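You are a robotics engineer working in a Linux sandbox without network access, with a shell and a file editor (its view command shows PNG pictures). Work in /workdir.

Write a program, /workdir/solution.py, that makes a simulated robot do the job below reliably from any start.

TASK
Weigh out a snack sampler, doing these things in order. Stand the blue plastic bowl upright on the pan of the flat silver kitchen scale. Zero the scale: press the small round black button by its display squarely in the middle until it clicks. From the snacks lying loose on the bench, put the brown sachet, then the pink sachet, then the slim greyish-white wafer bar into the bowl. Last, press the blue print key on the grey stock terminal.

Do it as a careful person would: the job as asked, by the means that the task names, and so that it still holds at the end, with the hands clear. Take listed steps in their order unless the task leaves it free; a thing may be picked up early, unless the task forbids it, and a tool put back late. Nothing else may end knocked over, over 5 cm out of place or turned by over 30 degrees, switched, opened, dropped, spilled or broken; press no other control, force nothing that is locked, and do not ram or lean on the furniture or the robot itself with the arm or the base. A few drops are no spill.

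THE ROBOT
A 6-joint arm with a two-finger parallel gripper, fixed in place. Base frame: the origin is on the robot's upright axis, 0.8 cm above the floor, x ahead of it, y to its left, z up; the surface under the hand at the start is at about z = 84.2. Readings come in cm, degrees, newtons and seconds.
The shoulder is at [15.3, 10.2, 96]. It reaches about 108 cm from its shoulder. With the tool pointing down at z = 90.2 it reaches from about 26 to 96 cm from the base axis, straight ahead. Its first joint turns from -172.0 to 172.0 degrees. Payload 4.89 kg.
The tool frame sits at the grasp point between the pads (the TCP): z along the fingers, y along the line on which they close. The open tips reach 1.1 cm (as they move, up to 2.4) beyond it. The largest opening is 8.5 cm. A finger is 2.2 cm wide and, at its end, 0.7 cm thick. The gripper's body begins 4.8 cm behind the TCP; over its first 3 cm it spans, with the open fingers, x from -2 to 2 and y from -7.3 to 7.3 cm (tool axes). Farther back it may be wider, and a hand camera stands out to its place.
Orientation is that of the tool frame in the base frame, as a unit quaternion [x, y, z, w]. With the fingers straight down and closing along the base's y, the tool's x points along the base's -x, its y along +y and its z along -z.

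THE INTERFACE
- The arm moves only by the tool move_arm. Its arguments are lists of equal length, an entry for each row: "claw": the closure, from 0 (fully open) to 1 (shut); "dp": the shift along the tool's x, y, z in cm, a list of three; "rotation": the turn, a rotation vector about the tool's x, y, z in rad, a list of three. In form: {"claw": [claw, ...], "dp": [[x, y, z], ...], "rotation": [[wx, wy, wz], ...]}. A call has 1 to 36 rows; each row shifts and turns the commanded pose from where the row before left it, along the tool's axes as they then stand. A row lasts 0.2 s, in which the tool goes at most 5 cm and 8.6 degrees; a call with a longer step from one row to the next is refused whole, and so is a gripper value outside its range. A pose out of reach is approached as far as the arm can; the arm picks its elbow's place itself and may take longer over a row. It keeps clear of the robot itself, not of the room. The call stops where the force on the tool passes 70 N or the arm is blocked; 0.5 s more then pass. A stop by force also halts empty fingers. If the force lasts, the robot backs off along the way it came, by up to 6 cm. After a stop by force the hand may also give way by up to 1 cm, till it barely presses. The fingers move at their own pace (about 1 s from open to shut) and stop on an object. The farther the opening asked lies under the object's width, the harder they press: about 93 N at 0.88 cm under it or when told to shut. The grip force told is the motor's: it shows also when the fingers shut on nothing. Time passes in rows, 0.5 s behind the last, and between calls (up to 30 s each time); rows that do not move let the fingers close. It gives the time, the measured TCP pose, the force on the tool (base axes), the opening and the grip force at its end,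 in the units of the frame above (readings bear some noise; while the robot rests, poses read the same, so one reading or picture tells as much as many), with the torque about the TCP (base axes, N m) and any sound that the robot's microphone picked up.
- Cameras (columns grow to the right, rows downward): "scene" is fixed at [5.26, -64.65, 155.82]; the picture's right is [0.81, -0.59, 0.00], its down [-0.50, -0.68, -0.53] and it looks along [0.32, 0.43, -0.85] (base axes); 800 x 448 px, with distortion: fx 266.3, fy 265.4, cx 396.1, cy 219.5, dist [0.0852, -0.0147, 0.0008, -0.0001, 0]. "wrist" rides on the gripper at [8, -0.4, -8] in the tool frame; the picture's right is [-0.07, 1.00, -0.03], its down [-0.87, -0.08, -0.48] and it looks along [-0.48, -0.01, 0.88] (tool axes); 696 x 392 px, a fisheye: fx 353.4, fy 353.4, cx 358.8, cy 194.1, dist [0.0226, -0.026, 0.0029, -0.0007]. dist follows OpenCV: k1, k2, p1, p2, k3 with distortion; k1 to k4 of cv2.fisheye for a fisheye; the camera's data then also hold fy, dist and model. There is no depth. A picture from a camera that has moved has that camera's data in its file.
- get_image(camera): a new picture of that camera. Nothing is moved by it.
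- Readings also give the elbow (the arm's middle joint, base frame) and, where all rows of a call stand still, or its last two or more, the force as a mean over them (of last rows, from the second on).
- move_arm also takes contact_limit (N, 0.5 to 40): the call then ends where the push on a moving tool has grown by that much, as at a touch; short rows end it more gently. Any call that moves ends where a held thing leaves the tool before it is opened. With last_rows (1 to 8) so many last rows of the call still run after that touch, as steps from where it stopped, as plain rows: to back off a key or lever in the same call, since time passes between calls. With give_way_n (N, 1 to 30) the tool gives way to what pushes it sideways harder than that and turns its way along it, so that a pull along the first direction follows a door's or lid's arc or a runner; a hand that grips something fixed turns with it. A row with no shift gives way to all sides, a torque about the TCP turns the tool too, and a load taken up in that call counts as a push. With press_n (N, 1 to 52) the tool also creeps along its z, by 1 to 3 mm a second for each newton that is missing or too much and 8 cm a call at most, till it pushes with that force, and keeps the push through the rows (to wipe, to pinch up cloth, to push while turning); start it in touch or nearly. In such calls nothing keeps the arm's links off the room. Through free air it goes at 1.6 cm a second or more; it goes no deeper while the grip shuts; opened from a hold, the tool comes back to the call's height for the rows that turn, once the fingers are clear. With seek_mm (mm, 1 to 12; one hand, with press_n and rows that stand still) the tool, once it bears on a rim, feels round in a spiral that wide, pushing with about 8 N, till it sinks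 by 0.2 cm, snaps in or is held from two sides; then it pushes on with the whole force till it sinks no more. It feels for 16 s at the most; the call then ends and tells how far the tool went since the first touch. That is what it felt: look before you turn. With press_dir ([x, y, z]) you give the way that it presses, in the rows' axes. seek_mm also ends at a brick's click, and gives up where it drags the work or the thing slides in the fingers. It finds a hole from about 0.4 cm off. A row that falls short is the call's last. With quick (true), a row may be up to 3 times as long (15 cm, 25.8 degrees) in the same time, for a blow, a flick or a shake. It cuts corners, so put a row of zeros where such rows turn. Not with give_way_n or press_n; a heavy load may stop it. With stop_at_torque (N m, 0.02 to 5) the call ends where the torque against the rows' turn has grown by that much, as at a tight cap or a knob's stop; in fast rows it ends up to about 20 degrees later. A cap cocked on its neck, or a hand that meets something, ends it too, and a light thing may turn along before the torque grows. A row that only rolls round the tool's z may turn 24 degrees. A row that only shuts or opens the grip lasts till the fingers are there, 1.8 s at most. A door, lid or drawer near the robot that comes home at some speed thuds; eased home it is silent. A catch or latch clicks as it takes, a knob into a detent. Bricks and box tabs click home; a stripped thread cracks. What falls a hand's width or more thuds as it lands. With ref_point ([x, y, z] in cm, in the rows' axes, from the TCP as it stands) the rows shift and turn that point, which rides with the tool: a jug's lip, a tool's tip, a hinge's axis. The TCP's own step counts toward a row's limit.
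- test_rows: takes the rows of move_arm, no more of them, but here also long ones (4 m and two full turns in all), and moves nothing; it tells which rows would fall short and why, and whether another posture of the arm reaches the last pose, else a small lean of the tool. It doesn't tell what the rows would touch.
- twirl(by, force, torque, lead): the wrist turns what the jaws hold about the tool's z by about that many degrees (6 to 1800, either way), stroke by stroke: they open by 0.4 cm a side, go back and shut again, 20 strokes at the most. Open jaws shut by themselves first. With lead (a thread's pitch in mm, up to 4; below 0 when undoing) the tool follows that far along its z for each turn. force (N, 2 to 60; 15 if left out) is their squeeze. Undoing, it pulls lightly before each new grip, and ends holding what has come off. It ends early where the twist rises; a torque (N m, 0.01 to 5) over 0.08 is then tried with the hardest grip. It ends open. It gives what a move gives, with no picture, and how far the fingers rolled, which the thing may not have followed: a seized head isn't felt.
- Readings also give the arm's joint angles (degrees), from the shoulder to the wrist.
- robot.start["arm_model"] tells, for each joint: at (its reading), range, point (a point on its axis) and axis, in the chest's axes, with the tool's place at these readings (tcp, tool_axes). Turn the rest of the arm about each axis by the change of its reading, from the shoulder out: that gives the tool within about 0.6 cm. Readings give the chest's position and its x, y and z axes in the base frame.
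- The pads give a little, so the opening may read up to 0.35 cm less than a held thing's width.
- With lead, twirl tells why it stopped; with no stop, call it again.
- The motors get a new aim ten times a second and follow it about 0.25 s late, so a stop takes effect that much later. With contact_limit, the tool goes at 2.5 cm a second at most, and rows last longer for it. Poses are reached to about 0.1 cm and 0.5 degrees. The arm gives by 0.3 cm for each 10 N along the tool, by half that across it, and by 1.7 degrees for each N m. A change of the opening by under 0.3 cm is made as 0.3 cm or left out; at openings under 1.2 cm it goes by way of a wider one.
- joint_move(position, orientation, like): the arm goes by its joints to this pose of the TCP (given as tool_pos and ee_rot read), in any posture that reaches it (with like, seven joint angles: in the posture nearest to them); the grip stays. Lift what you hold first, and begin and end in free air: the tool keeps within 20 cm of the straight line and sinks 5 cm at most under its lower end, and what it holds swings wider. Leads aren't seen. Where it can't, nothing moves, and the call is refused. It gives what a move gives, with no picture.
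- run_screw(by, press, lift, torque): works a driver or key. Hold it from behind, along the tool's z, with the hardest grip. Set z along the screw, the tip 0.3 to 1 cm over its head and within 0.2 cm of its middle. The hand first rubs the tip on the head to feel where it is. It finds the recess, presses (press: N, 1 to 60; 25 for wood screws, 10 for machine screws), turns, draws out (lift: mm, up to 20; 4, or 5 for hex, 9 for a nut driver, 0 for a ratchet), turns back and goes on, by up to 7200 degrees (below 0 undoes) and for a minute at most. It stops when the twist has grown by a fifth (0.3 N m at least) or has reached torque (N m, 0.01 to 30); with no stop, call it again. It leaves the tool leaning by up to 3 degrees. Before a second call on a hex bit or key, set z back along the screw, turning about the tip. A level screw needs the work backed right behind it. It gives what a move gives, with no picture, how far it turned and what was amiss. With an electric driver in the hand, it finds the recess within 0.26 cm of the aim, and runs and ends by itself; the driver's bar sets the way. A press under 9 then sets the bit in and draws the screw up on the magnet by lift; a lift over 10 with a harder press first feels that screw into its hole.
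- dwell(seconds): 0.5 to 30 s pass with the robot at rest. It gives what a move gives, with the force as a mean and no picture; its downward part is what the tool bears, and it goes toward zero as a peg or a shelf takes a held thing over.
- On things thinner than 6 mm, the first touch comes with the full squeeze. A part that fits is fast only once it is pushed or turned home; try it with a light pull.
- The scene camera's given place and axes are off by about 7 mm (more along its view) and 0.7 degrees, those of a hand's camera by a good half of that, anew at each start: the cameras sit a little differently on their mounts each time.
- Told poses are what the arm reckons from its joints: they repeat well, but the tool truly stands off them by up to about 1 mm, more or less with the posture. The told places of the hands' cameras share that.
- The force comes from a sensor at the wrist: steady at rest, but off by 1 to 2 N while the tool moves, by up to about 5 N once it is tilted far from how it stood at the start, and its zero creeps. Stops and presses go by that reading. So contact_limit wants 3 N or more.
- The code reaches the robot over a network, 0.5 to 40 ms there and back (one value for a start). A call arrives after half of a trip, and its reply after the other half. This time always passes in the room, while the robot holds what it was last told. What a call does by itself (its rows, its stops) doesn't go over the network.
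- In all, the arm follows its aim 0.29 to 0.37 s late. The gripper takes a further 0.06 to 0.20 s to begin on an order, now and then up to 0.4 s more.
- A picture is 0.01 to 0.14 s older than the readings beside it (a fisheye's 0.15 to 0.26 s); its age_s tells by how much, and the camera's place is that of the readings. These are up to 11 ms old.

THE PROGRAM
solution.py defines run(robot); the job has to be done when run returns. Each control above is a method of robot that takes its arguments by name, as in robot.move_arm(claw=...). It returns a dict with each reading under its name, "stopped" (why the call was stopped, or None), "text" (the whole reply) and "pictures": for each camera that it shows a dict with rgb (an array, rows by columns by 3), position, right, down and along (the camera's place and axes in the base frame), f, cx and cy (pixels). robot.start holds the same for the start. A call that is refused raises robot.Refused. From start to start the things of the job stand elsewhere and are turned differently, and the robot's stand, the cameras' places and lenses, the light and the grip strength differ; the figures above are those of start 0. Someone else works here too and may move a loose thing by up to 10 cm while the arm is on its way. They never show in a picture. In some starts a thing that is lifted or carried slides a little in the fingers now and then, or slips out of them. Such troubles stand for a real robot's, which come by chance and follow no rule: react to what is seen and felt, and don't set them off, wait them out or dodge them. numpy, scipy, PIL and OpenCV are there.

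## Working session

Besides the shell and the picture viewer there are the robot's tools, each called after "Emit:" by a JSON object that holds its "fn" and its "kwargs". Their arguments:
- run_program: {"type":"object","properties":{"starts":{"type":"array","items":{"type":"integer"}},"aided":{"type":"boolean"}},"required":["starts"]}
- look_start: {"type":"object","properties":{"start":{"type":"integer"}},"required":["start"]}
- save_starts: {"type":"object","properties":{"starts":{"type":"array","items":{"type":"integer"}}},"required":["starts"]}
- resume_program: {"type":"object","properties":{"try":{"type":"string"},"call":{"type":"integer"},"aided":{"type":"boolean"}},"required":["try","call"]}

Start 0 reads:
time: 0.0
tool_pos: [51.09, -23.11, 121.51]
ee_rot: [0.0, 1.0, 0.0, 0.0]
wrist_force: [0.0, 0.0, 0.0]
wrist_torque: [0.0, 0.0, 0.0]
grip_width: 8.52
gripper_force: 0.0
joint angles: [-42.4, 0.5, 0.0, 78.9, 79.4, 90.0, -42.4]
elbow: [6.68, 0.3, 138.5]
chest position: [-0.01, -0.02, 96.01]
chest axes: [[1.0, -0.0005, 0.0], [0.0005, 1.0, 0.0], [0.0, 0.0, 1.0]]
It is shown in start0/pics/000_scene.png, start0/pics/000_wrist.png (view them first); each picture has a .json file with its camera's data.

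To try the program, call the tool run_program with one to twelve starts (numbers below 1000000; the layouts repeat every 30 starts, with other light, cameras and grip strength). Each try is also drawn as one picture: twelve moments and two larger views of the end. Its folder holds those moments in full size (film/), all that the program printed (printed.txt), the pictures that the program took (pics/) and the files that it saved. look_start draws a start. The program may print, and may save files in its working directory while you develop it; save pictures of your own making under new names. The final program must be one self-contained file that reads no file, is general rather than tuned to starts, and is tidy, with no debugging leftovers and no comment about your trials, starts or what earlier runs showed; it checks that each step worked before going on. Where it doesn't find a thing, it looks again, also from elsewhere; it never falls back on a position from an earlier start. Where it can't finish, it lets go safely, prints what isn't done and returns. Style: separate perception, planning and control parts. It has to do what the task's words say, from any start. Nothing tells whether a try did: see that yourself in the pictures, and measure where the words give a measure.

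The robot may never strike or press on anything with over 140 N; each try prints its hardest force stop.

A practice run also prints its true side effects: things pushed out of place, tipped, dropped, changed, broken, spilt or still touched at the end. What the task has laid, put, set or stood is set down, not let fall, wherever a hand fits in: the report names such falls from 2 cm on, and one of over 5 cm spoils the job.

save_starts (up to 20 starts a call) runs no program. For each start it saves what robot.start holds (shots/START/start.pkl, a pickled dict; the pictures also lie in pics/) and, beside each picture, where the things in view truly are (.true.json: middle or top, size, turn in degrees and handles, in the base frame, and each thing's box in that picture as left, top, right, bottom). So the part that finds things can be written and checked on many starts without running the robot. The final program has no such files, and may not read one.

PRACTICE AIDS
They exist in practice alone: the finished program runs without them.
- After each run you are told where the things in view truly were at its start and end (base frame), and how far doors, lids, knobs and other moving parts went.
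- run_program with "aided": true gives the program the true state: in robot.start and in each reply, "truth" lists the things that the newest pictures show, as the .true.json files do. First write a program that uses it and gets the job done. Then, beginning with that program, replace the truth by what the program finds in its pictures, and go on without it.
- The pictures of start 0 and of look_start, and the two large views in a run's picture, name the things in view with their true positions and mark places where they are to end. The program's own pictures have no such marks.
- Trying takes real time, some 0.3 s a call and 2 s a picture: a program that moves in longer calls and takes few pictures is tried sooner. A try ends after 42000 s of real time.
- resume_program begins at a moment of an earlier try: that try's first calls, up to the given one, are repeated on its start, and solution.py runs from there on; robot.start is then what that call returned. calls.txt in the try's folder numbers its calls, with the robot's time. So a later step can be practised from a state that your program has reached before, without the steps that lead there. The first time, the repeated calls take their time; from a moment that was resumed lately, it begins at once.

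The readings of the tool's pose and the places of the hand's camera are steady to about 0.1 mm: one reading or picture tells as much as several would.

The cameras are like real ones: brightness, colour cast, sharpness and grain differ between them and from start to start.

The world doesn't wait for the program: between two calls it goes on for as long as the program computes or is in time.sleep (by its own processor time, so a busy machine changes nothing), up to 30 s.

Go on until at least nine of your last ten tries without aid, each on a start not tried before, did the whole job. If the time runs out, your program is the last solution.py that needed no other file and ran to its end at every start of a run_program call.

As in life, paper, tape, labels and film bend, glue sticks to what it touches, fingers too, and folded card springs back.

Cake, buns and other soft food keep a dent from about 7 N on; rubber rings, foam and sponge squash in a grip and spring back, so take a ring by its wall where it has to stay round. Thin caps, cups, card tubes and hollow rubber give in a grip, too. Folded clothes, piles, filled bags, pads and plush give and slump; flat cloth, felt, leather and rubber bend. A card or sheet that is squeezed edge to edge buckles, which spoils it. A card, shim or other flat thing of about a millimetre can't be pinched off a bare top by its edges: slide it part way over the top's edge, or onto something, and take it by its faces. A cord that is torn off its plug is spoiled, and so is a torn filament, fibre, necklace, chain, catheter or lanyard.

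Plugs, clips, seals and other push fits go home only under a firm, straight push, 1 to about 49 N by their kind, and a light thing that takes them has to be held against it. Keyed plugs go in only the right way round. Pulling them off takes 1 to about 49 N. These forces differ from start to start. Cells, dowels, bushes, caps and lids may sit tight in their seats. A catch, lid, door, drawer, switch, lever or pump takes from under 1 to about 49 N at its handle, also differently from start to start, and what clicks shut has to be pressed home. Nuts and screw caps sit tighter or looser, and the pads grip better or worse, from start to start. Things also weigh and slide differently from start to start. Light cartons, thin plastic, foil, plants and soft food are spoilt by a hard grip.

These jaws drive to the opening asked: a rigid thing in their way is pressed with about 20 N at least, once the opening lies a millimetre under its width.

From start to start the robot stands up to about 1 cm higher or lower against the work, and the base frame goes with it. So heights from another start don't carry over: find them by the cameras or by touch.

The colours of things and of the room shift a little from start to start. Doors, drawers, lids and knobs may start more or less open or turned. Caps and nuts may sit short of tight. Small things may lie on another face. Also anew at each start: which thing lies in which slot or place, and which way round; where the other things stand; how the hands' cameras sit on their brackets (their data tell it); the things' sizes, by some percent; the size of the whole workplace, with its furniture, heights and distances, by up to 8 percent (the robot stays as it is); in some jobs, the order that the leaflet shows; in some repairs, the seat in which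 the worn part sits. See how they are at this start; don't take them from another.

```bash
cd /workdir; ls -laR . | head -50; cat start0/pics/*.json; nproc; free -g; python3 -c "import cv2, numpy, scipy; print(cv2.__version__, numpy.__version__, scipy.__version__)"; pip list 2>/dev/null
```

```text
.:
total 16
drwxr-xr-x  4 agent agent 4096 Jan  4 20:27 .
drwxr-xr-x 22 root  root  4096 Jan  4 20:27 ..
drwxr-xr-x  2 agent agent 4096 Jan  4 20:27 pics
drwxr-xr-x  3 agent agent 4096 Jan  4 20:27 start0

./pics:
total 8
drwxr-xr-x 2 agent agent 4096 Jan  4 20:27 .
drwxr-xr-x 4 agent agent 4096 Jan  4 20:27 ..

./start0:
total 12
drwxr-xr-x 3 agent agent 4096 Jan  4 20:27 .
drwxr-xr-x 4 agent agent 4096 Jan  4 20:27 ..
drwxr-xr-x 2 agent agent 4096 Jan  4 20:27 pics

./start0/pics:
total 844
drwxr-xr-x 2 agent agent   4096 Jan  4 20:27 .
drwxr-xr-x 3 agent agent   4096 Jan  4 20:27 ..
-rw-r--r-- 1 agent agent    275 Jan  1  1970 000_scene.json
-rw-r--r-- 1 agent agent 461256 Jan  1  1970 000_scene.png
-rw-r--r-- 1 agent agent    274 Jan  1  1970 000_wrist.json
-rw-r--r-- 1 agent agent 381625 Jan  1  1970 000_wrist.png
{"position": [5.26, -64.65, 155.82], "right": [0.8059, -0.5921, 0.0], "down": [-0.5007, -0.6814, -0.5338], "along": [0.3161, 0.4302, -0.8456], "f": 266.3, "cx": 396.1, "cy": 219.5, "fy": 265.4, "dist": [0.0852, -0.0147, 0.0008, -0.0001, 0], "model": "radial", "age_s": 0.083}{"position": [43.18, -23.49, 129.48], "right": [0.0736, 0.9967, 0.0357], "down": [0.8724, -0.0818, 0.4819], "along": [0.4832, -0.0044, -0.8755], "f": 353.4, "cx": 358.8, "cy": 194.1, "fy": 353.4, "dist": [0.0226, -0.026, 0.0029, -0.0007], "model": "fisheye", "age_s": 0.227}2
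               total        used        free      shared  buff/cache   available
Mem:               3           0           3           0           0           3
Swap:              0           0           0
4.12.0 2.3.5 1.16.1
```

View /workdir/start0/pics/000_scene.png

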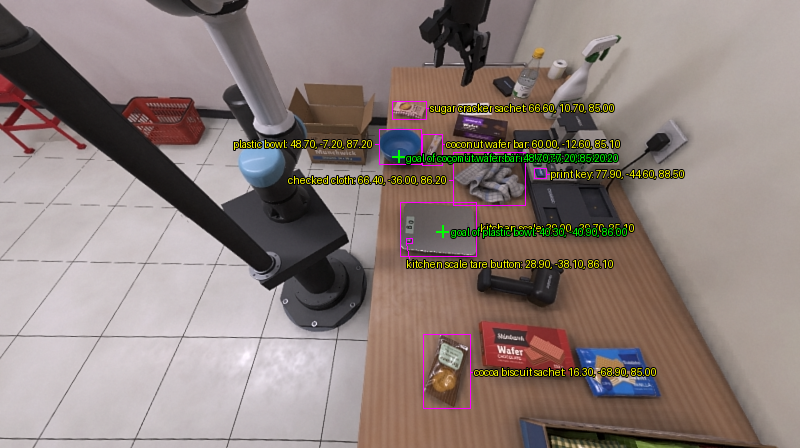

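View /workdir/start0/pics/000_wrist.png

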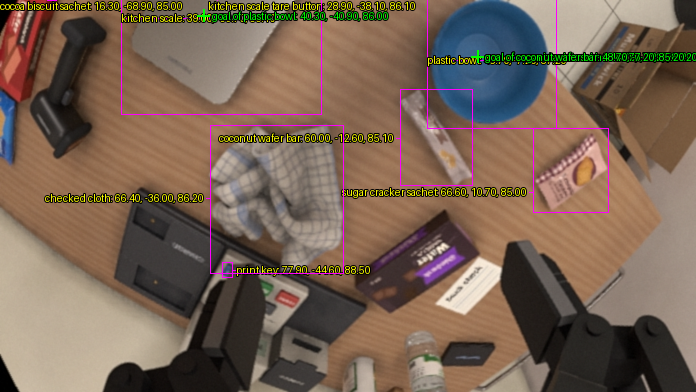

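Emit:
{"fn": "save_starts", "kwargs": {"starts": [0,1,2,3,4,5,6,7,8,9,10,11,12,13,14,15,16,17,18,19]}}

```text
shots/0: start.pkl, pics/000_scene.true.json, pics/000_wrist.true.json
shots/1: start.pkl, pics/000_scene.true.json, pics/000_wrist.true.json
shots/2: start.pkl, pics/000_scene.true.json, pics/000_wrist.true.json
shots/3: start.pkl, pics/000_scene.true.json, pics/000_wrist.true.json
shots/4: start.pkl, pics/000_scene.true.json, pics/000_wrist.true.json
shots/5: start.pkl, pics/000_scene.true.json, pics/000_wrist.true.json
shots/6: start.pkl, pics/000_scene.true.json, pics/000_wrist.true.json
shots/7: start.pkl, pics/000_scene.true.json, pics/000_wrist.true.json
shots/8: start.pkl, pics/000_scene.true.json, pics/000_wrist.true.json
shots/9: start.pkl, pics/000_scene.true.json, pics/000_wrist.true.json
shots/10: start.pkl, pics/000_scene.true.json, pics/000_wrist.true.json
shots/11: start.pkl, pics/000_scene.true.json, pics/000_wrist.true.json
shots/12: start.pkl, pics/000_scene.true.json, pics/000_wrist.true.json
shots/13: start.pkl, pics/000_scene.true.json, pics/000_wrist.true.json
shots/14: start.pkl, pics/000_scene.true.json, pics/000_wrist.true.json
shots/15: start.pkl, pics/000_scene.true.json, pics/000_wrist.true.json
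shots/16: start.pkl, pics/000_scene.true.json, pics/000_wrist.true.json
shots/17: start.pkl, pics/000_scene.true.json, pics/000_wrist.true.json
shots/18: start.pkl, pics/000_scene.true.json, pics/000_wrist.true.json
shots/19: start.pkl, pics/000_scene.true.json, pics/000_wrist.true.json
```

```bash
cd /workdir; ls -R shots | head -30; cat shots/0/pics/*.true.json
```

```text
shots:
0
1
10
11
12
13
14
15
16
17
18
19
2
3
4
5
6
7
8
9

shots/0:
pics
start.pkl

shots/0/pics:
000_scene.json
000_scene.png
000_scene.true.json
{"time_s": 0.0, "things": [{"name": "plastic bowl", "centre": [48.7, -7.2, 87.2], "size": [15.0, 14.6, 6.1], "yaw": -127.0, "tilt": 0, "foot_top_z": [84.2, 90.3], "box": [379, 129, 421, 164]}, {"name": "kitchen scale pan", "top": [40.3, -40.9, 86.0], "size": [14.6, 14.0], "yaw": -132.0}, {"name": "kitchen scale tare button", "centre": [28.9, -38.1, 86.1], "handles": [[28.9, -38.1, 86.2]], "moves": "slides", "axis": [0.0, 0.0, -1.0], "now": -0.0, "shut_open": [0.0, 0.2], "box": [406, 238, 412, 243]}, {"name": "cocoa biscuit sachet", "centre": [16.3, -68.9, 85.0], "size": [6.8, 12.3, 1.7], "yaw": 121.0, "tilt": 0, "foot_top_z": [84.2, 85.9], "box": [423, 334, 470, 408]}, {"name": "sugar cracker sachet", "centre": [66.6, 10.7, 85.0], "size": [7.6, 12.3, 1.7], "yaw": 36.0, "tilt": 0, "foot_top_z": [84.2, 85.9], "box": [392, 101, 426, 119]}, {"name": "coconut wafer bar", "centre": [60.0, -12.6, 85.1], "size": [2.8, 14.8, 1.8], "yaw": -59.0, "tilt": 0, "foot_top_z": [84.2, 86.0], "box": [422, 134, 442, 165]}, {"name": "print key", "centre": [77.9, -44.6, 88.5], "moves": "slides", "axis": [0.0, 0.0, -1.0], "now": -0.0, "shut_open": [0.0, 0.3], "box": [534, 168, 546, 178]}, {"name": "checked cloth", "centre": [66.4, -36.0, 86.2], "corners": [[58.1, -41.0, 84.8],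 [73.3, -44.1, 84.4], [76.2, -29.2, 85.6], [56.8, -27.5, 84.4]], "top_z": 90.3, "own_corners": [[73.3, -44.1, 84.4], [61.7, -45.0, 84.5], [56.8, -27.5, 84.4], [77.9, -36.3, 88.6]], "lies_open": 0.36, "box": [453, 152, 525, 205]}, {"name": "kitchen scale", "centre": [39.0, -39.7, 85.1], "size": [17.0, 22.0, 1.8], "yaw": -132.0, "tilt": 0, "foot_top_z": [84.2, 86.0], "box": [400, 202, 476, 256]}]}{"time_s": 0.0, "things": [{"name": "plastic bowl", "centre": [48.7, -7.2, 87.2], "size": [15.0, 14.6, 6.1], "yaw": -127.0, "tilt": 0, "foot_top_z": [84.2, 90.3], "box": [427, -8, 556, 128]}, {"name": "kitchen scale pan", "top": [40.3, -40.9, 86.0], "size": [14.6, 14.0], "yaw": -132.0}, {"name": "kitchen scale tare button", "centre": [28.9, -38.1, 86.1], "handles": [[28.9, -38.1, 86.2]], "moves": "slides", "axis": [0.0, 0.0, -1.0], "now": -0.0, "shut_open": [0.0, 0.2], "box": [208, -83, 227, -66]}, {"name": "cocoa biscuit sachet", "centre": [16.3, -68.9, 85.0], "size": [6.8, 12.3, 1.7], "yaw": 121.0, "tilt": 0, "foot_top_z": [84.2, 85.9], "box": [-3, -143, 115, -3]}, {"name": "sugar cracker sachet", "centre": [66.6, 10.7, 85.0], "size": [7.6, 12.3, 1.7], "yaw": 36.0, "tilt": 0, "foot_top_z": [84.2, 85.9], "box": [533, 128, 608, 212]}, {"name": "coconut wafer bar", "centre": [60.0, -12.6, 85.1], "size": [2.8, 14.8, 1.8], "yaw": -59.0, "tilt": 0, "foot_top_z": [84.2, 86.0], "box": [400, 89, 472, 185]}, {"name": "print key", "centre": [77.9, -44.6, 88.5], "moves": "slides", "axis": [0.0, 0.0, -1.0], "now": -0.0, "shut_open": [0.0, 0.3], "box": [222, 262, 232, 277]}, {"name": "checked cloth", "centre": [66.4, -36.0, 86.2], "corners": [[58.1, -41.0, 84.8], [73.3, -44.1, 84.4], [76.2, -29.2, 85.6], [56.8, -27.5, 84.4]], "top_z": 90.3, "own_corners": [[73.3, -44.1, 84.4], [61.7, -45.0, 84.5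], [56.8, -27.5, 84.4], [77.9, -36.3, 88.6]], "lies_open": 0.36, "box": [210, 125, 343, 273]}, {"name": "kitchen scale", "centre": [39.0, -39.7, 85.1], "size": [17.0, 22.0, 1.8], "yaw": -132.0, "tilt": 0, "foot_top_z": [84.2, 86.0], "box": [121, -108, 321, 114]}]}
```

Emit:
{"fn": "save_starts", "kwargs": {"starts": [20,21,22,23,24,25,26,27,28,29,30,31,32,33,34,35,36,37,38,39]}}

```text
shots/20: start.pkl, pics/000_scene.true.json, pics/000_wrist.true.json
shots/21: start.pkl, pics/000_scene.true.json, pics/000_wrist.true.json
shots/22: start.pkl, pics/000_scene.true.json, pics/000_wrist.true.json
shots/23: start.pkl, pics/000_scene.true.json, pics/000_wrist.true.json
shots/24: start.pkl, pics/000_scene.true.json, pics/000_wrist.true.json
shots/25: start.pkl, pics/000_scene.true.json, pics/000_wrist.true.json
shots/26: start.pkl, pics/000_scene.true.json, pics/000_wrist.true.json
shots/27: start.pkl, pics/000_scene.true.json, pics/000_wrist.true.json
shots/28: start.pkl, pics/000_scene.true.json, pics/000_wrist.true.json
shots/29: start.pkl, pics/000_scene.true.json, pics/000_wrist.true.json
shots/30: start.pkl, pics/000_scene.true.json, pics/000_wrist.true.json
shots/31: start.pkl, pics/000_scene.true.json, pics/000_wrist.true.json
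shots/32: start.pkl, pics/000_scene.true.json, pics/000_wrist.true.json
shots/33: start.pkl, pics/000_scene.true.json, pics/000_wrist.true.json
shots/34: start.pkl, pics/000_scene.true.json, pics/000_wrist.true.json
shots/35: start.pkl, pics/000_scene.true.json, pics/000_wrist.true.json
shots/36: start.pkl, pics/000_scene.true.json, pics/000_wrist.true.json
shots/37: start.pkl, pics/000_scene.true.json, pics/000_wrist.true.json
shots/38: start.pkl, pics/000_scene.true.json, pics/000_wrist.true.json
shots/39: start.pkl, pics/000_scene.true.json, pics/000_wrist.true.json
```

```bash
cd /workdir; mkdir -p dev view; cat > dev/mont.py <<'E'
import sys, cv2, numpy as np
def mont(imgs, cols, out, labels=None, scale=1.0):
    ims=[]
    for i,im in enumerate(imgs):
        if isinstance(im,str): im=cv2.imread(im)
        if scale!=1: im=cv2.resize(im,None,fx=scale,fy=scale,interpolation=cv2.INTER_AREA if scale<1 else cv2.INTER_CUBIC)
        im=im.copy()
        if labels: cv2.putText(im,str(labels[i]),(4,18),cv2.FONT_HERSHEY_SIMPLEX,0.55,(0,255,255),2)
        ims.append(im)
    h=max(i.shape[0] for i in ims); w=max(i.shape[1] for i in ims)
    rows=(len(ims)+cols-1)//cols
    M=np.zeros((rows*h,cols*w,3),np.uint8)
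    for i,im in enumerate(ims):
        M[(i//cols)*h:(i//cols)*h+im.shape[0],(i%cols)*w:(i%cols)*w+im.shape[1]]=im
    cv2.imwrite(out,M)
E
python3 -c "
import sys; sys.path.insert(0,'dev')
from mont import *
import pickle
for k in range(5):
    ids=range(k*6,k*6+6)
    mont([pickle.load(open(f'shots/{i}/start.pkl','rb'))['scene']['rgb'][...,::-1] for i in ids],2,f'view/sc{k}.png',list(ids))
    mont([pickle.load(open(f'shots/{i}/start.pkl','rb'))['wrist']['rgb'][...,::-1] for i in ids],2,f'view/wr{k}.png',list(ids))
"
python3 - <<'E'
import json,pickle
for i in range(40):
    s=pickle.load(open(f'shots/{i}/start.pkl','rb'))
    t={}
    for c in ('wrist','scene'):
        for x in json.load(open(f'shots/{i}/pics/000_{c}.true.json'))['things']: t[x['name']]=x
    print(i,s['tool_pos'],s['scene']['position'],round(s['scene']['f']),' | '.join(f"{n.split()[0][:3]}{n.split()[-1][:3]} {x.get('centre',x.get('top'))}".replace(', ',',') for n,x in sorted(t.items()) if n not in('kitchen scale','checked cloth')))
E
```

```text
Traceback (most recent call last):
  File "<string>", line 7, in <module>
    mont([pickle.load(open(f'shots/{i}/start.pkl','rb'))['scene']['rgb'][...,::-1] for i in ids],2,f'view/sc{k}.png',list(ids))
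          ~~~~~~~~~~~~~~~~~~~~~~~~~~~~~~~~~~~~~~~~~~~~~~^^^^^^^^^
KeyError: 'scene'
Traceback (most recent call last):
  File "<stdin>", line 7, in <module>
KeyError: 'scene'
```

View /workdir/view/sc0.png

```text
The path /workdir/view/sc0.png does not exist. Please provide a valid path.
```

```bash
cd /workdir; python3 -c "
import sys; sys.path.insert(0,'dev')
from mont import *
import pickle
for k in range(5):
    ids=range(k*6,k*6+6)
    mont([pickle.load(open(f'shots/{i}/start.pkl','rb'))['pictures']['scene']['rgb'][...,::-1] for i in ids],2,f'view/sc{k}.png',list(ids))
    mont([pickle.load(open(f'shots/{i}/start.pkl','rb'))['pictures']['wrist']['rgb'][...,::-1] for i in ids],2,f'view/wr{k}.png',list(ids))
"
python3 - <<'E'
import json,pickle
for i in range(40):
    s=pickle.load(open(f'shots/{i}/start.pkl','rb'))
    t={}
    for c in ('wrist','scene'):
        for x in json.load(open(f'shots/{i}/pics/000_{c}.true.json'))['things']: t[x['name']]=x
    p=s['pictures']['scene']
    print(i,s['tool_pos'],p['position'],round(p['f']),' | '.join(f"{n.split()[0][:3]}{n.split()[-1][:3]} {x.get('centre',x.get('top'))}".replace(', ',',') for n,x in sorted(t.items()) if n not in('kitchen scale','checked cloth')))
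E
```

```text
0 [51.09, -23.11, 121.51] [  5.26 -64.65 155.82] 266 cocsac [16.3,-68.9,85.0] | cocbar [60.0,-12.6,85.1] | kitpan [40.3,-40.9,86.0] | kitbut [28.9,-38.1,86.1] | plabow [48.7,-7.2,87.2] | prikey [77.9,-44.6,88.5] | sugsac [66.6,10.7,85.0]
1 [20.42, -49.86, 118.34] [ 21.9  -64.57 140.  ] 270 barsca [46.6,-60.0,87.6] | chobox [33.8,-75.5,85.9] | cocsac [11.7,-63.7,85.2] | cocbar [59.0,2.4,85.2] | kitpan [42.4,-37.1,86.1] | kitbut [31.3,-33.1,86.2] | plabow [54.2,-11.3,87.4] | prikey [80.2,-43.5,88.6] | scatri [48.6,-60.4,87.6] | sugsac [80.4,24.8,85.2]
2 [57.68, 3.03, 118.67] [ 39.72  64.32 141.53] 241 cocsac [9.5,-51.6,86.4] | cocbar [80.1,-6.0,86.4] | kitpan [35.6,-38.0,87.3] | kitbut [24.6,-34.0,87.4] | plabow [52.7,-15.7,88.6] | prikey [71.8,-48.8,89.8] | sugsac [82.6,17.0,86.4]
3 [14.94, -40.89, 111.58] [ 39.87 -64.72 139.86] 285 chobox [26.2,-69.5,85.9] | cocsac [7.9,-56.0,85.1] | cocbar [58.5,-3.3,85.2] | kitpan [37.9,-39.7,86.1] | kitbut [26.6,-36.4,86.2] | plabow [45.2,-17.6,87.4] | prikey [74.9,-47.0,88.6] | sugsac [91.3,14.3,85.1]
4 [48.83, -20.66, 120.22] [ 40.32  64.27 140.62] 296 cocsac [7.9,-59.6,85.3] | cocbar [67.9,6.9,85.4] | kitpan [38.7,-37.5,86.3] | kitbut [27.5,-33.7,86.4] | plabow [54.4,-5.9,87.5] | prikey [75.3,-45.5,88.8] | sugsac [85.3,11.1,85.3]
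5 [12.91, -45.61, 118.31] [ 39.84 -64.62 156.13] 350 cocsac [16.0,-49.8,85.3] | cocbar [53.9,-4.0,85.4] | kitpan [36.3,-42.1,86.3] | kitbut [24.9,-39.3,86.4] | plabow [42.9,-21.4,87.6] | prikey [73.6,-48.5,88.8] | sugsac [92.0,5.4,85.3]
6 [15.16, -41.02, 117.71] [ 39.8  -49.77 157.03] 250 cocsac [12.2,-59.4,86.3] | cocbar [65.5,-12.3,86.3] | kitpan [41.0,-41.3,87.2] | kitbut [29.5,-38.7,87.3] | plabow [46.3,-20.1,88.5] | prikey [78.1,-47.2,89.7] | sugsac [79.0,14.3,86.3]
7 [55.64, -6.83, 115.5] [ 40.04  64.23 140.11] 312 cocsac [16.2,-64.4,84.9] | cocbar [64.5,-2.4,84.9] | kitpan [37.7,-46.4,85.8] | kitbut [26.5,-42.9,85.9] | plabow [53.6,-24.0,87.1] | prikey [75.1,-55.1,88.3] | sugsac [89.5,-0.8,84.9] | vanbox [79.0,-30.0,85.6]
8 [37.56, -29.7, 115.15] [ 40.38  49.56 155.82] 280 cocsac [0.9,-52.9,84.9] | cocbar [59.4,-13.5,84.9] | kitpan [33.3,-42.7,85.8] | kitbut [22.3,-38.5,86.0] | plabow [47.1,-19.7,87.1] | prikey [69.9,-54.1,88.4] | sugsac [77.0,13.3,84.9]
9 [51.49, -22.08, 119.3] [ 39.94  49.34 140.74] 325 cocsac [10.3,-64.2,85.7] | cocbar [70.7,-9.2,85.8] | kitpan [38.3,-41.2,86.7] | kitbut [27.0,-38.0,86.8] | plabow [43.6,-21.6,87.9] | prikey [75.6,-49.5,89.2] | sugsac [87.2,11.8,85.7] | vanbox [82.0,-19.7,86.5]
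10 [42.22, -41.98, 115.51] [ 39.86 -64.73 141.45] 271 barsca [49.1,-64.6,89.2] | chobox [31.7,-73.2,87.5] | cocsac [8.8,-57.3,86.7] | cocbar [73.3,4.1,86.8] | kitpan [39.7,-42.6,87.7] | kitbut [28.1,-40.4,87.8] | plabow [53.2,-16.6,88.9] | prikey [78.1,-49.5,90.2] | scatri [51.1,-65.2,89.2] | sugsac [83.9,18.0,86.7]
11 [56.03, -0.61, 114.01] [ 40.15 -49.54 156.76] 263 cocsac [9.1,-44.1,85.9] | cocbar [55.6,-6.8,86.0] | kitpan [30.7,-43.7,86.9] | kitbut [19.7,-39.5,87.0] | plabow [47.0,-16.9,88.1] | prikey [67.4,-54.9,89.4] | sugsac [71.4,-12.9,85.9] | vanbox [76.0,-29.1,86.7]
12 [54.71, -9.73, 120.92] [ 22.25 -49.76 156.49] 252 cocsac [11.9,-46.9,85.7] | cocbar [63.5,-7.8,85.8] | kitpan [38.2,-40.2,86.7] | kitbut [27.1,-36.4,86.8] | plabow [51.7,-22.1,87.9] | prikey [75.8,-51.0,89.2] | sugsac [95.7,3.6,85.7]
13 [44.17, -34.57, 116.32] [ 40.4   64.38 141.7 ] 310 barsca [47.9,-64.7,89.0] | cocsac [16.1,-68.6,86.5] | cocbar [79.8,1.7,86.6] | kitpan [39.3,-44.7,87.5] | kitbut [27.8,-42.0,87.6] | plabow [49.2,-22.7,88.8] | prikey [77.5,-51.7,90.0] | scatri [49.9,-64.5,89.0] | sugsac [65.8,3.9,86.5]
14 [47.27, -30.12, 122.31] [  5.42 -49.97 156.12] 331 cocsac [13.5,-59.2,85.3] | cocbar [64.8,-8.3,85.4] | kitpan [36.2,-40.2,86.3] | kitbut [25.0,-36.6,86.4] | plabow [43.6,-17.9,87.5] | prikey [74.2,-47.1,88.8] | sugsac [83.6,6.7,85.3]
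15 [21.73, -41.37, 116.55] [ 39.93 -49.85 155.89] 319 barsca [38.4,-57.0,87.6] | chobox [23.5,-72.1,85.9] | cocsac [6.3,-58.1,85.2] | cocbar [62.0,-0.2,85.2] | kitpan [36.8,-35.3,86.1] | kitbut [25.6,-31.9,86.2] | plabow [44.8,-9.3,87.4] | prikey [74.4,-43.8,88.6] | scatri [40.0,-58.2,87.6] | sugsac [93.6,7.2,85.2]
16 [53.31, 3.17, 114.21] [ 39.86  64.41 141.16] 320 cocsac [14.1,-53.4,86.2] | cocbar [76.8,-0.9,86.3] | kitpan [45.9,-37.4,87.2] | kitbut [34.3,-35.2,87.3] | plabow [55.5,-14.2,88.4] | prikey [83.7,-43.0,89.7] | sugsac [91.2,15.8,86.2]
17 [47.73, -29.32, 120.97] [  5.05 -64.51 157.12] 290 barsca [43.8,-53.2,88.7] | cocsac [23.9,-56.9,86.3] | cocbar [56.5,8.0,86.3] | kitpan [41.1,-32.8,87.2] | kitbut [29.5,-30.9,87.3] | plabow [51.1,-12.8,88.5] | prikey [79.3,-37.5,89.7] | scatri [45.6,-52.2,88.7] | sugsac [74.4,19.5,86.3]
18 [55.06, 4.33, 119.49] [ 21.99  64.21 141.2 ] 292 cocsac [19.5,-51.9,85.9] | cocbar [44.3,-6.7,85.9] | kitpan [37.6,-38.9,86.8] | kitbut [26.2,-35.9,86.9] | plabow [50.0,-17.4,88.1] | prikey [75.8,-43.5,89.3] | sugsac [79.8,8.4,85.9] | vanbox [79.0,-11.6,86.6]
19 [12.21, -46.31, 113.67] [ 39.9  -64.79 157.13] 354 barsca [37.6,-68.2,88.9] | chobox [22.4,-74.5,87.2] | cocsac [1.6,-69.4,86.4] | cocbar [81.8,-20.0,86.5] | kitpan [35.3,-45.3,87.4] | kitbut [24.5,-40.6,87.5] | plabow [44.7,-21.0,88.6] | prikey [70.8,-58.2,89.9] | scatri [38.8,-69.8,88.9] | sugsac [84.5,-7.0,86.4]
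20 [31.75, -43.28, 118.48] [ 40.31  49.38 141.17] 355 barsca [52.6,-58.4,88.5] | chobox [37.1,-67.8,86.8] | cocsac [17.6,-54.0,86.1] | cocbar [63.3,2.3,86.1] | kitpan [44.7,-35.2,87.0] | kitbut [33.1,-33.2,87.2] | plabow [51.2,-8.6,88.3] | prikey [82.3,-40.7,89.6] | scatri [53.3,-60.3,88.5] | sugsac [78.5,15.4,86.1]
21 [51.12, -31.95, 116.19] [ 39.94  49.37 140.8 ] 314 barsca [50.7,-65.2,88.3] | cocsac [3.2,-67.2,85.8] | cocbar [80.4,1.0,85.9] | kitpan [42.0,-42.9,86.8] | kitbut [30.4,-41.0,86.9] | plabow [50.7,-21.8,88.0] | prikey [80.4,-47.2,89.3] | savkey [83.4,-43.5,89.3] | scatri [52.7,-64.8,88.3] | sugsac [69.6,13.6,85.8] | vanbox [80.6,-20.0,86.6]
22 [22.76, -37.26, 123.5] [ 40.06 -64.67 157.33] 365 cocsac [13.6,-48.4,86.6] | cocbar [58.1,-4.8,86.6] | kitpan [40.4,-36.5,87.5] | kitbut [29.0,-33.4,87.6] | plabow [48.2,-15.8,88.8] | prikey [78.8,-42.5,90.0] | sugsac [81.3,6.3,86.6]
23 [18.13, -45.58, 116.83] [ 22.18 -64.75 139.6 ] 269 barsca [38.3,-59.3,87.3] | chobox [21.2,-71.8,85.6] | cocsac [3.8,-51.7,84.9] | cocbar [60.8,-3.1,84.9] | kitpan [36.1,-37.8,85.8] | kitbut [24.6,-35.2,85.9] | plabow [40.6,-13.4,87.1] | prikey [73.1,-44.2,88.3] | scatri [39.6,-60.9,87.3] | sugsac [76.4,3.9,84.9]
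24 [44.48, -16.68, 123.7] [ 39.92  64.27 141.77] 364 cocsac [-0.5,-55.0,86.6] | cocbar [53.9,-5.0,86.7] | kitpan [32.2,-43.5,87.6] | kitbut [21.4,-38.9,87.7] | plabow [43.1,-21.2,88.8] | prikey [68.8,-53.5,90.1] | sugsac [69.7,6.2,86.6]
25 [43.31, -35.57, 118.32] [ 40.39  49.39 141.74] 361 barsca [47.7,-57.6,89.1] | cocsac [23.5,-45.0,86.6] | cocbar [68.2,-1.1,86.7] | kitpan [41.0,-33.4,87.6] | kitbut [29.4,-31.4,87.7] | plabow [47.6,-11.6,88.8] | prikey [79.4,-38.9,90.1] | scatri [49.7,-58.0,89.1] | sugsac [87.0,15.1,86.6]
26 [37.23, -27.8, 123.46] [ 22.14 -64.64 157.4 ] 303 cocsac [9.2,-56.2,86.6] | cocbar [68.0,-13.3,86.7] | kitpan [38.1,-46.7,87.6] | kitbut [26.8,-43.5,87.7] | plabow [53.4,-21.8,88.8] | prikey [75.3,-56.3,90.1] | sugsac [77.4,-4.1,86.6]
27 [58.68, -1.45, 119.2] [ 40.15  49.36 140.11] 339 cocsac [14.4,-51.4,85.1] | cocbar [71.5,-0.6,85.1] | kitpan [42.5,-37.1,86.0] | kitbut [31.2,-33.8,86.1] | plabow [56.5,-10.5,87.3] | prikey [79.6,-41.9,88.5] | sugsac [79.0,18.5,85.1] | vanbox [81.9,-13.6,85.8]
28 [52.19, -21.39, 114.6] [ 39.71  64.37 141.42] 305 cocsac [10.7,-55.3,86.3] | cocbar [66.8,-12.1,86.4] | kitpan [34.2,-46.9,87.3] | kitbut [23.4,-42.3,87.4] | plabow [43.9,-25.6,88.6] | prikey [71.5,-57.0,89.8] | sugsac [79.5,-0.7,86.3] | vanbox [74.4,-28.5,87.1]
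29 [27.45, 48.89, 114.03] [  5.41 -64.45 141.39] 352 cocsac [35.9,-38.2,86.3] | cocbar [57.3,50.2,86.4] | kitpan [52.9,-5.5,87.3] | kitbut [41.9,-9.8,87.4] | plabow [40.9,22.3,88.6] | prikey [86.8,12.0,89.8] | sugsac [45.4,71.8,86.3]
30 [53.4, -16.95, 117.02] [ 39.99  64.29 140.11] 364 cocsac [16.3,-68.9,85.0] | cocbar [60.0,-12.6,85.1] | kitpan [40.3,-40.9,86.0] | kitbut [28.9,-38.1,86.1] | plabow [48.7,-7.2,87.2] | prikey [77.9,-44.6,88.5] | sugsac [66.6,10.7,85.0] | vanbox [81.0,-15.6,85.8]
31 [23.96, -51.52, 111.68] [ 40.13 -64.78 155.92] 294 barsca [46.6,-60.0,87.6] | chesac [24.2,-88.2,90.7] | chobox [33.8,-75.5,85.9] | cocsac [11.7,-63.7,85.2] | cocbar [59.0,2.4,85.2] | kitpan [42.4,-37.1,86.1] | kitbut [31.3,-33.1,86.2] | plabow [54.2,-11.3,87.4] | prikey [80.2,-43.5,88.6] | scatri [48.6,-60.4,87.6] | sugsac [80.4,24.8,85.2]
32 [45.14, -26.83, 121.94] [ 40.04 -64.62 157.17] 354 cocsac [9.5,-51.6,86.4] | cocbar [80.1,-6.0,86.4] | kitpan [35.6,-38.0,87.3] | kitbut [24.6,-34.0,87.4] | plabow [52.7,-15.7,88.6] | prikey [71.8,-48.8,89.8] | sugsac [82.6,17.0,86.4]
33 [54.82, -11.64, 117.94] [  5.   -64.45 140.04] 227 cocsac [7.9,-56.0,85.1] | cocbar [58.5,-3.3,85.2] | kitpan [37.9,-39.7,86.1] | kitbut [26.6,-36.4,86.2] | plabow [45.2,-17.6,87.4] | prikey [74.9,-47.0,88.6] | sugsac [91.3,14.3,85.1] | vanbox [80.6,-17.6,85.9]
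34 [29.53, -40.74, 121.92] [ 39.79 -49.68 156.11] 231 barsca [37.3,-58.9,87.8] | cocsac [7.9,-59.6,85.3] | cocbar [67.9,6.9,85.4] | kitpan [38.7,-37.5,86.3] | kitbut [27.5,-33.7,86.4] | plabow [54.4,-5.9,87.5] | prikey [75.3,-45.5,88.8] | scatri [38.5,-60.5,87.8] | sugsac [85.3,11.1,85.3]
35 [39.01, -40.28, 114.53] [ 39.96 -64.56 140.15] 339 barsca [42.5,-64.3,87.8] | cocsac [16.0,-49.8,85.3] | cocbar [53.9,-4.0,85.4] | kitpan [36.3,-42.1,86.3] | kitbut [24.9,-39.3,86.4] | plabow [42.9,-21.4,87.6] | prikey [73.6,-48.5,88.8] | scatri [44.1,-65.6,87.8] | sugsac [92.0,5.4,85.3]
36 [17.73, -48.96, 114.71] [ 22.33 -64.76 140.6 ] 255 barsca [46.1,-64.4,88.7] | chobox [26.6,-74.0,87.0] | cocsac [12.2,-59.4,86.3] | cocbar [65.5,-12.3,86.3] | kitpan [41.0,-41.3,87.2] | kitbut [29.5,-38.7,87.3] | plabow [46.3,-20.1,88.5] | prikey [78.1,-47.2,89.7] | scatri [48.0,-63.8,88.7] | sugsac [79.0,14.3,86.3]
37 [21.13, -51.92, 113.12] [ 40.47  49.46 155.99] 288 barsca [46.5,-67.7,87.3] | chobox [23.0,-79.4,85.6] | cocsac [16.2,-64.4,84.9] | cocbar [64.5,-2.4,84.9] | kitpan [37.7,-46.4,85.8] | kitbut [26.5,-42.9,85.9] | plabow [53.6,-24.0,87.1] | prikey [75.1,-55.1,88.3] | scatri [48.0,-69.0,87.3] | sugsac [89.5,-0.8,84.9]
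38 [18.89, -42.61, 111.94] [ 21.93 -64.69 155.65] 324 barsca [38.4,-69.0,87.3] | cocsac [0.9,-52.9,84.9] | cocbar [59.4,-13.5,84.9] | kitpan [33.3,-42.7,85.8] | kitbut [22.3,-38.5,86.0] | plabow [47.1,-19.7,87.1] | prikey [69.9,-54.1,88.4] | scatri [39.1,-70.9,87.3] | sugsac [77.0,13.3,84.9]
39 [45.93, -42.59, 112.73] [  5.15 -49.68 140.47] 227 barsca [46.2,-66.4,88.2] | chobox [29.0,-73.5,86.5] | clekey [82.3,-42.6,89.2] | cocsac [10.3,-64.2,85.7] | cocbar [70.7,-9.2,85.8] | kitpan [38.3,-41.2,86.7] | kitbut [27.0,-38.0,86.8] | minkey [83.6,-47.0,89.2] | plabow [43.6,-21.6,87.9] | plukey [80.1,-50.6,89.2] | prikey [75.6,-49.5,89.2] | savkey [78.9,-46.0,89.2] | scatri [47.9,-67.6,88.2] | sugsac [87.2,11.8,85.7]
```

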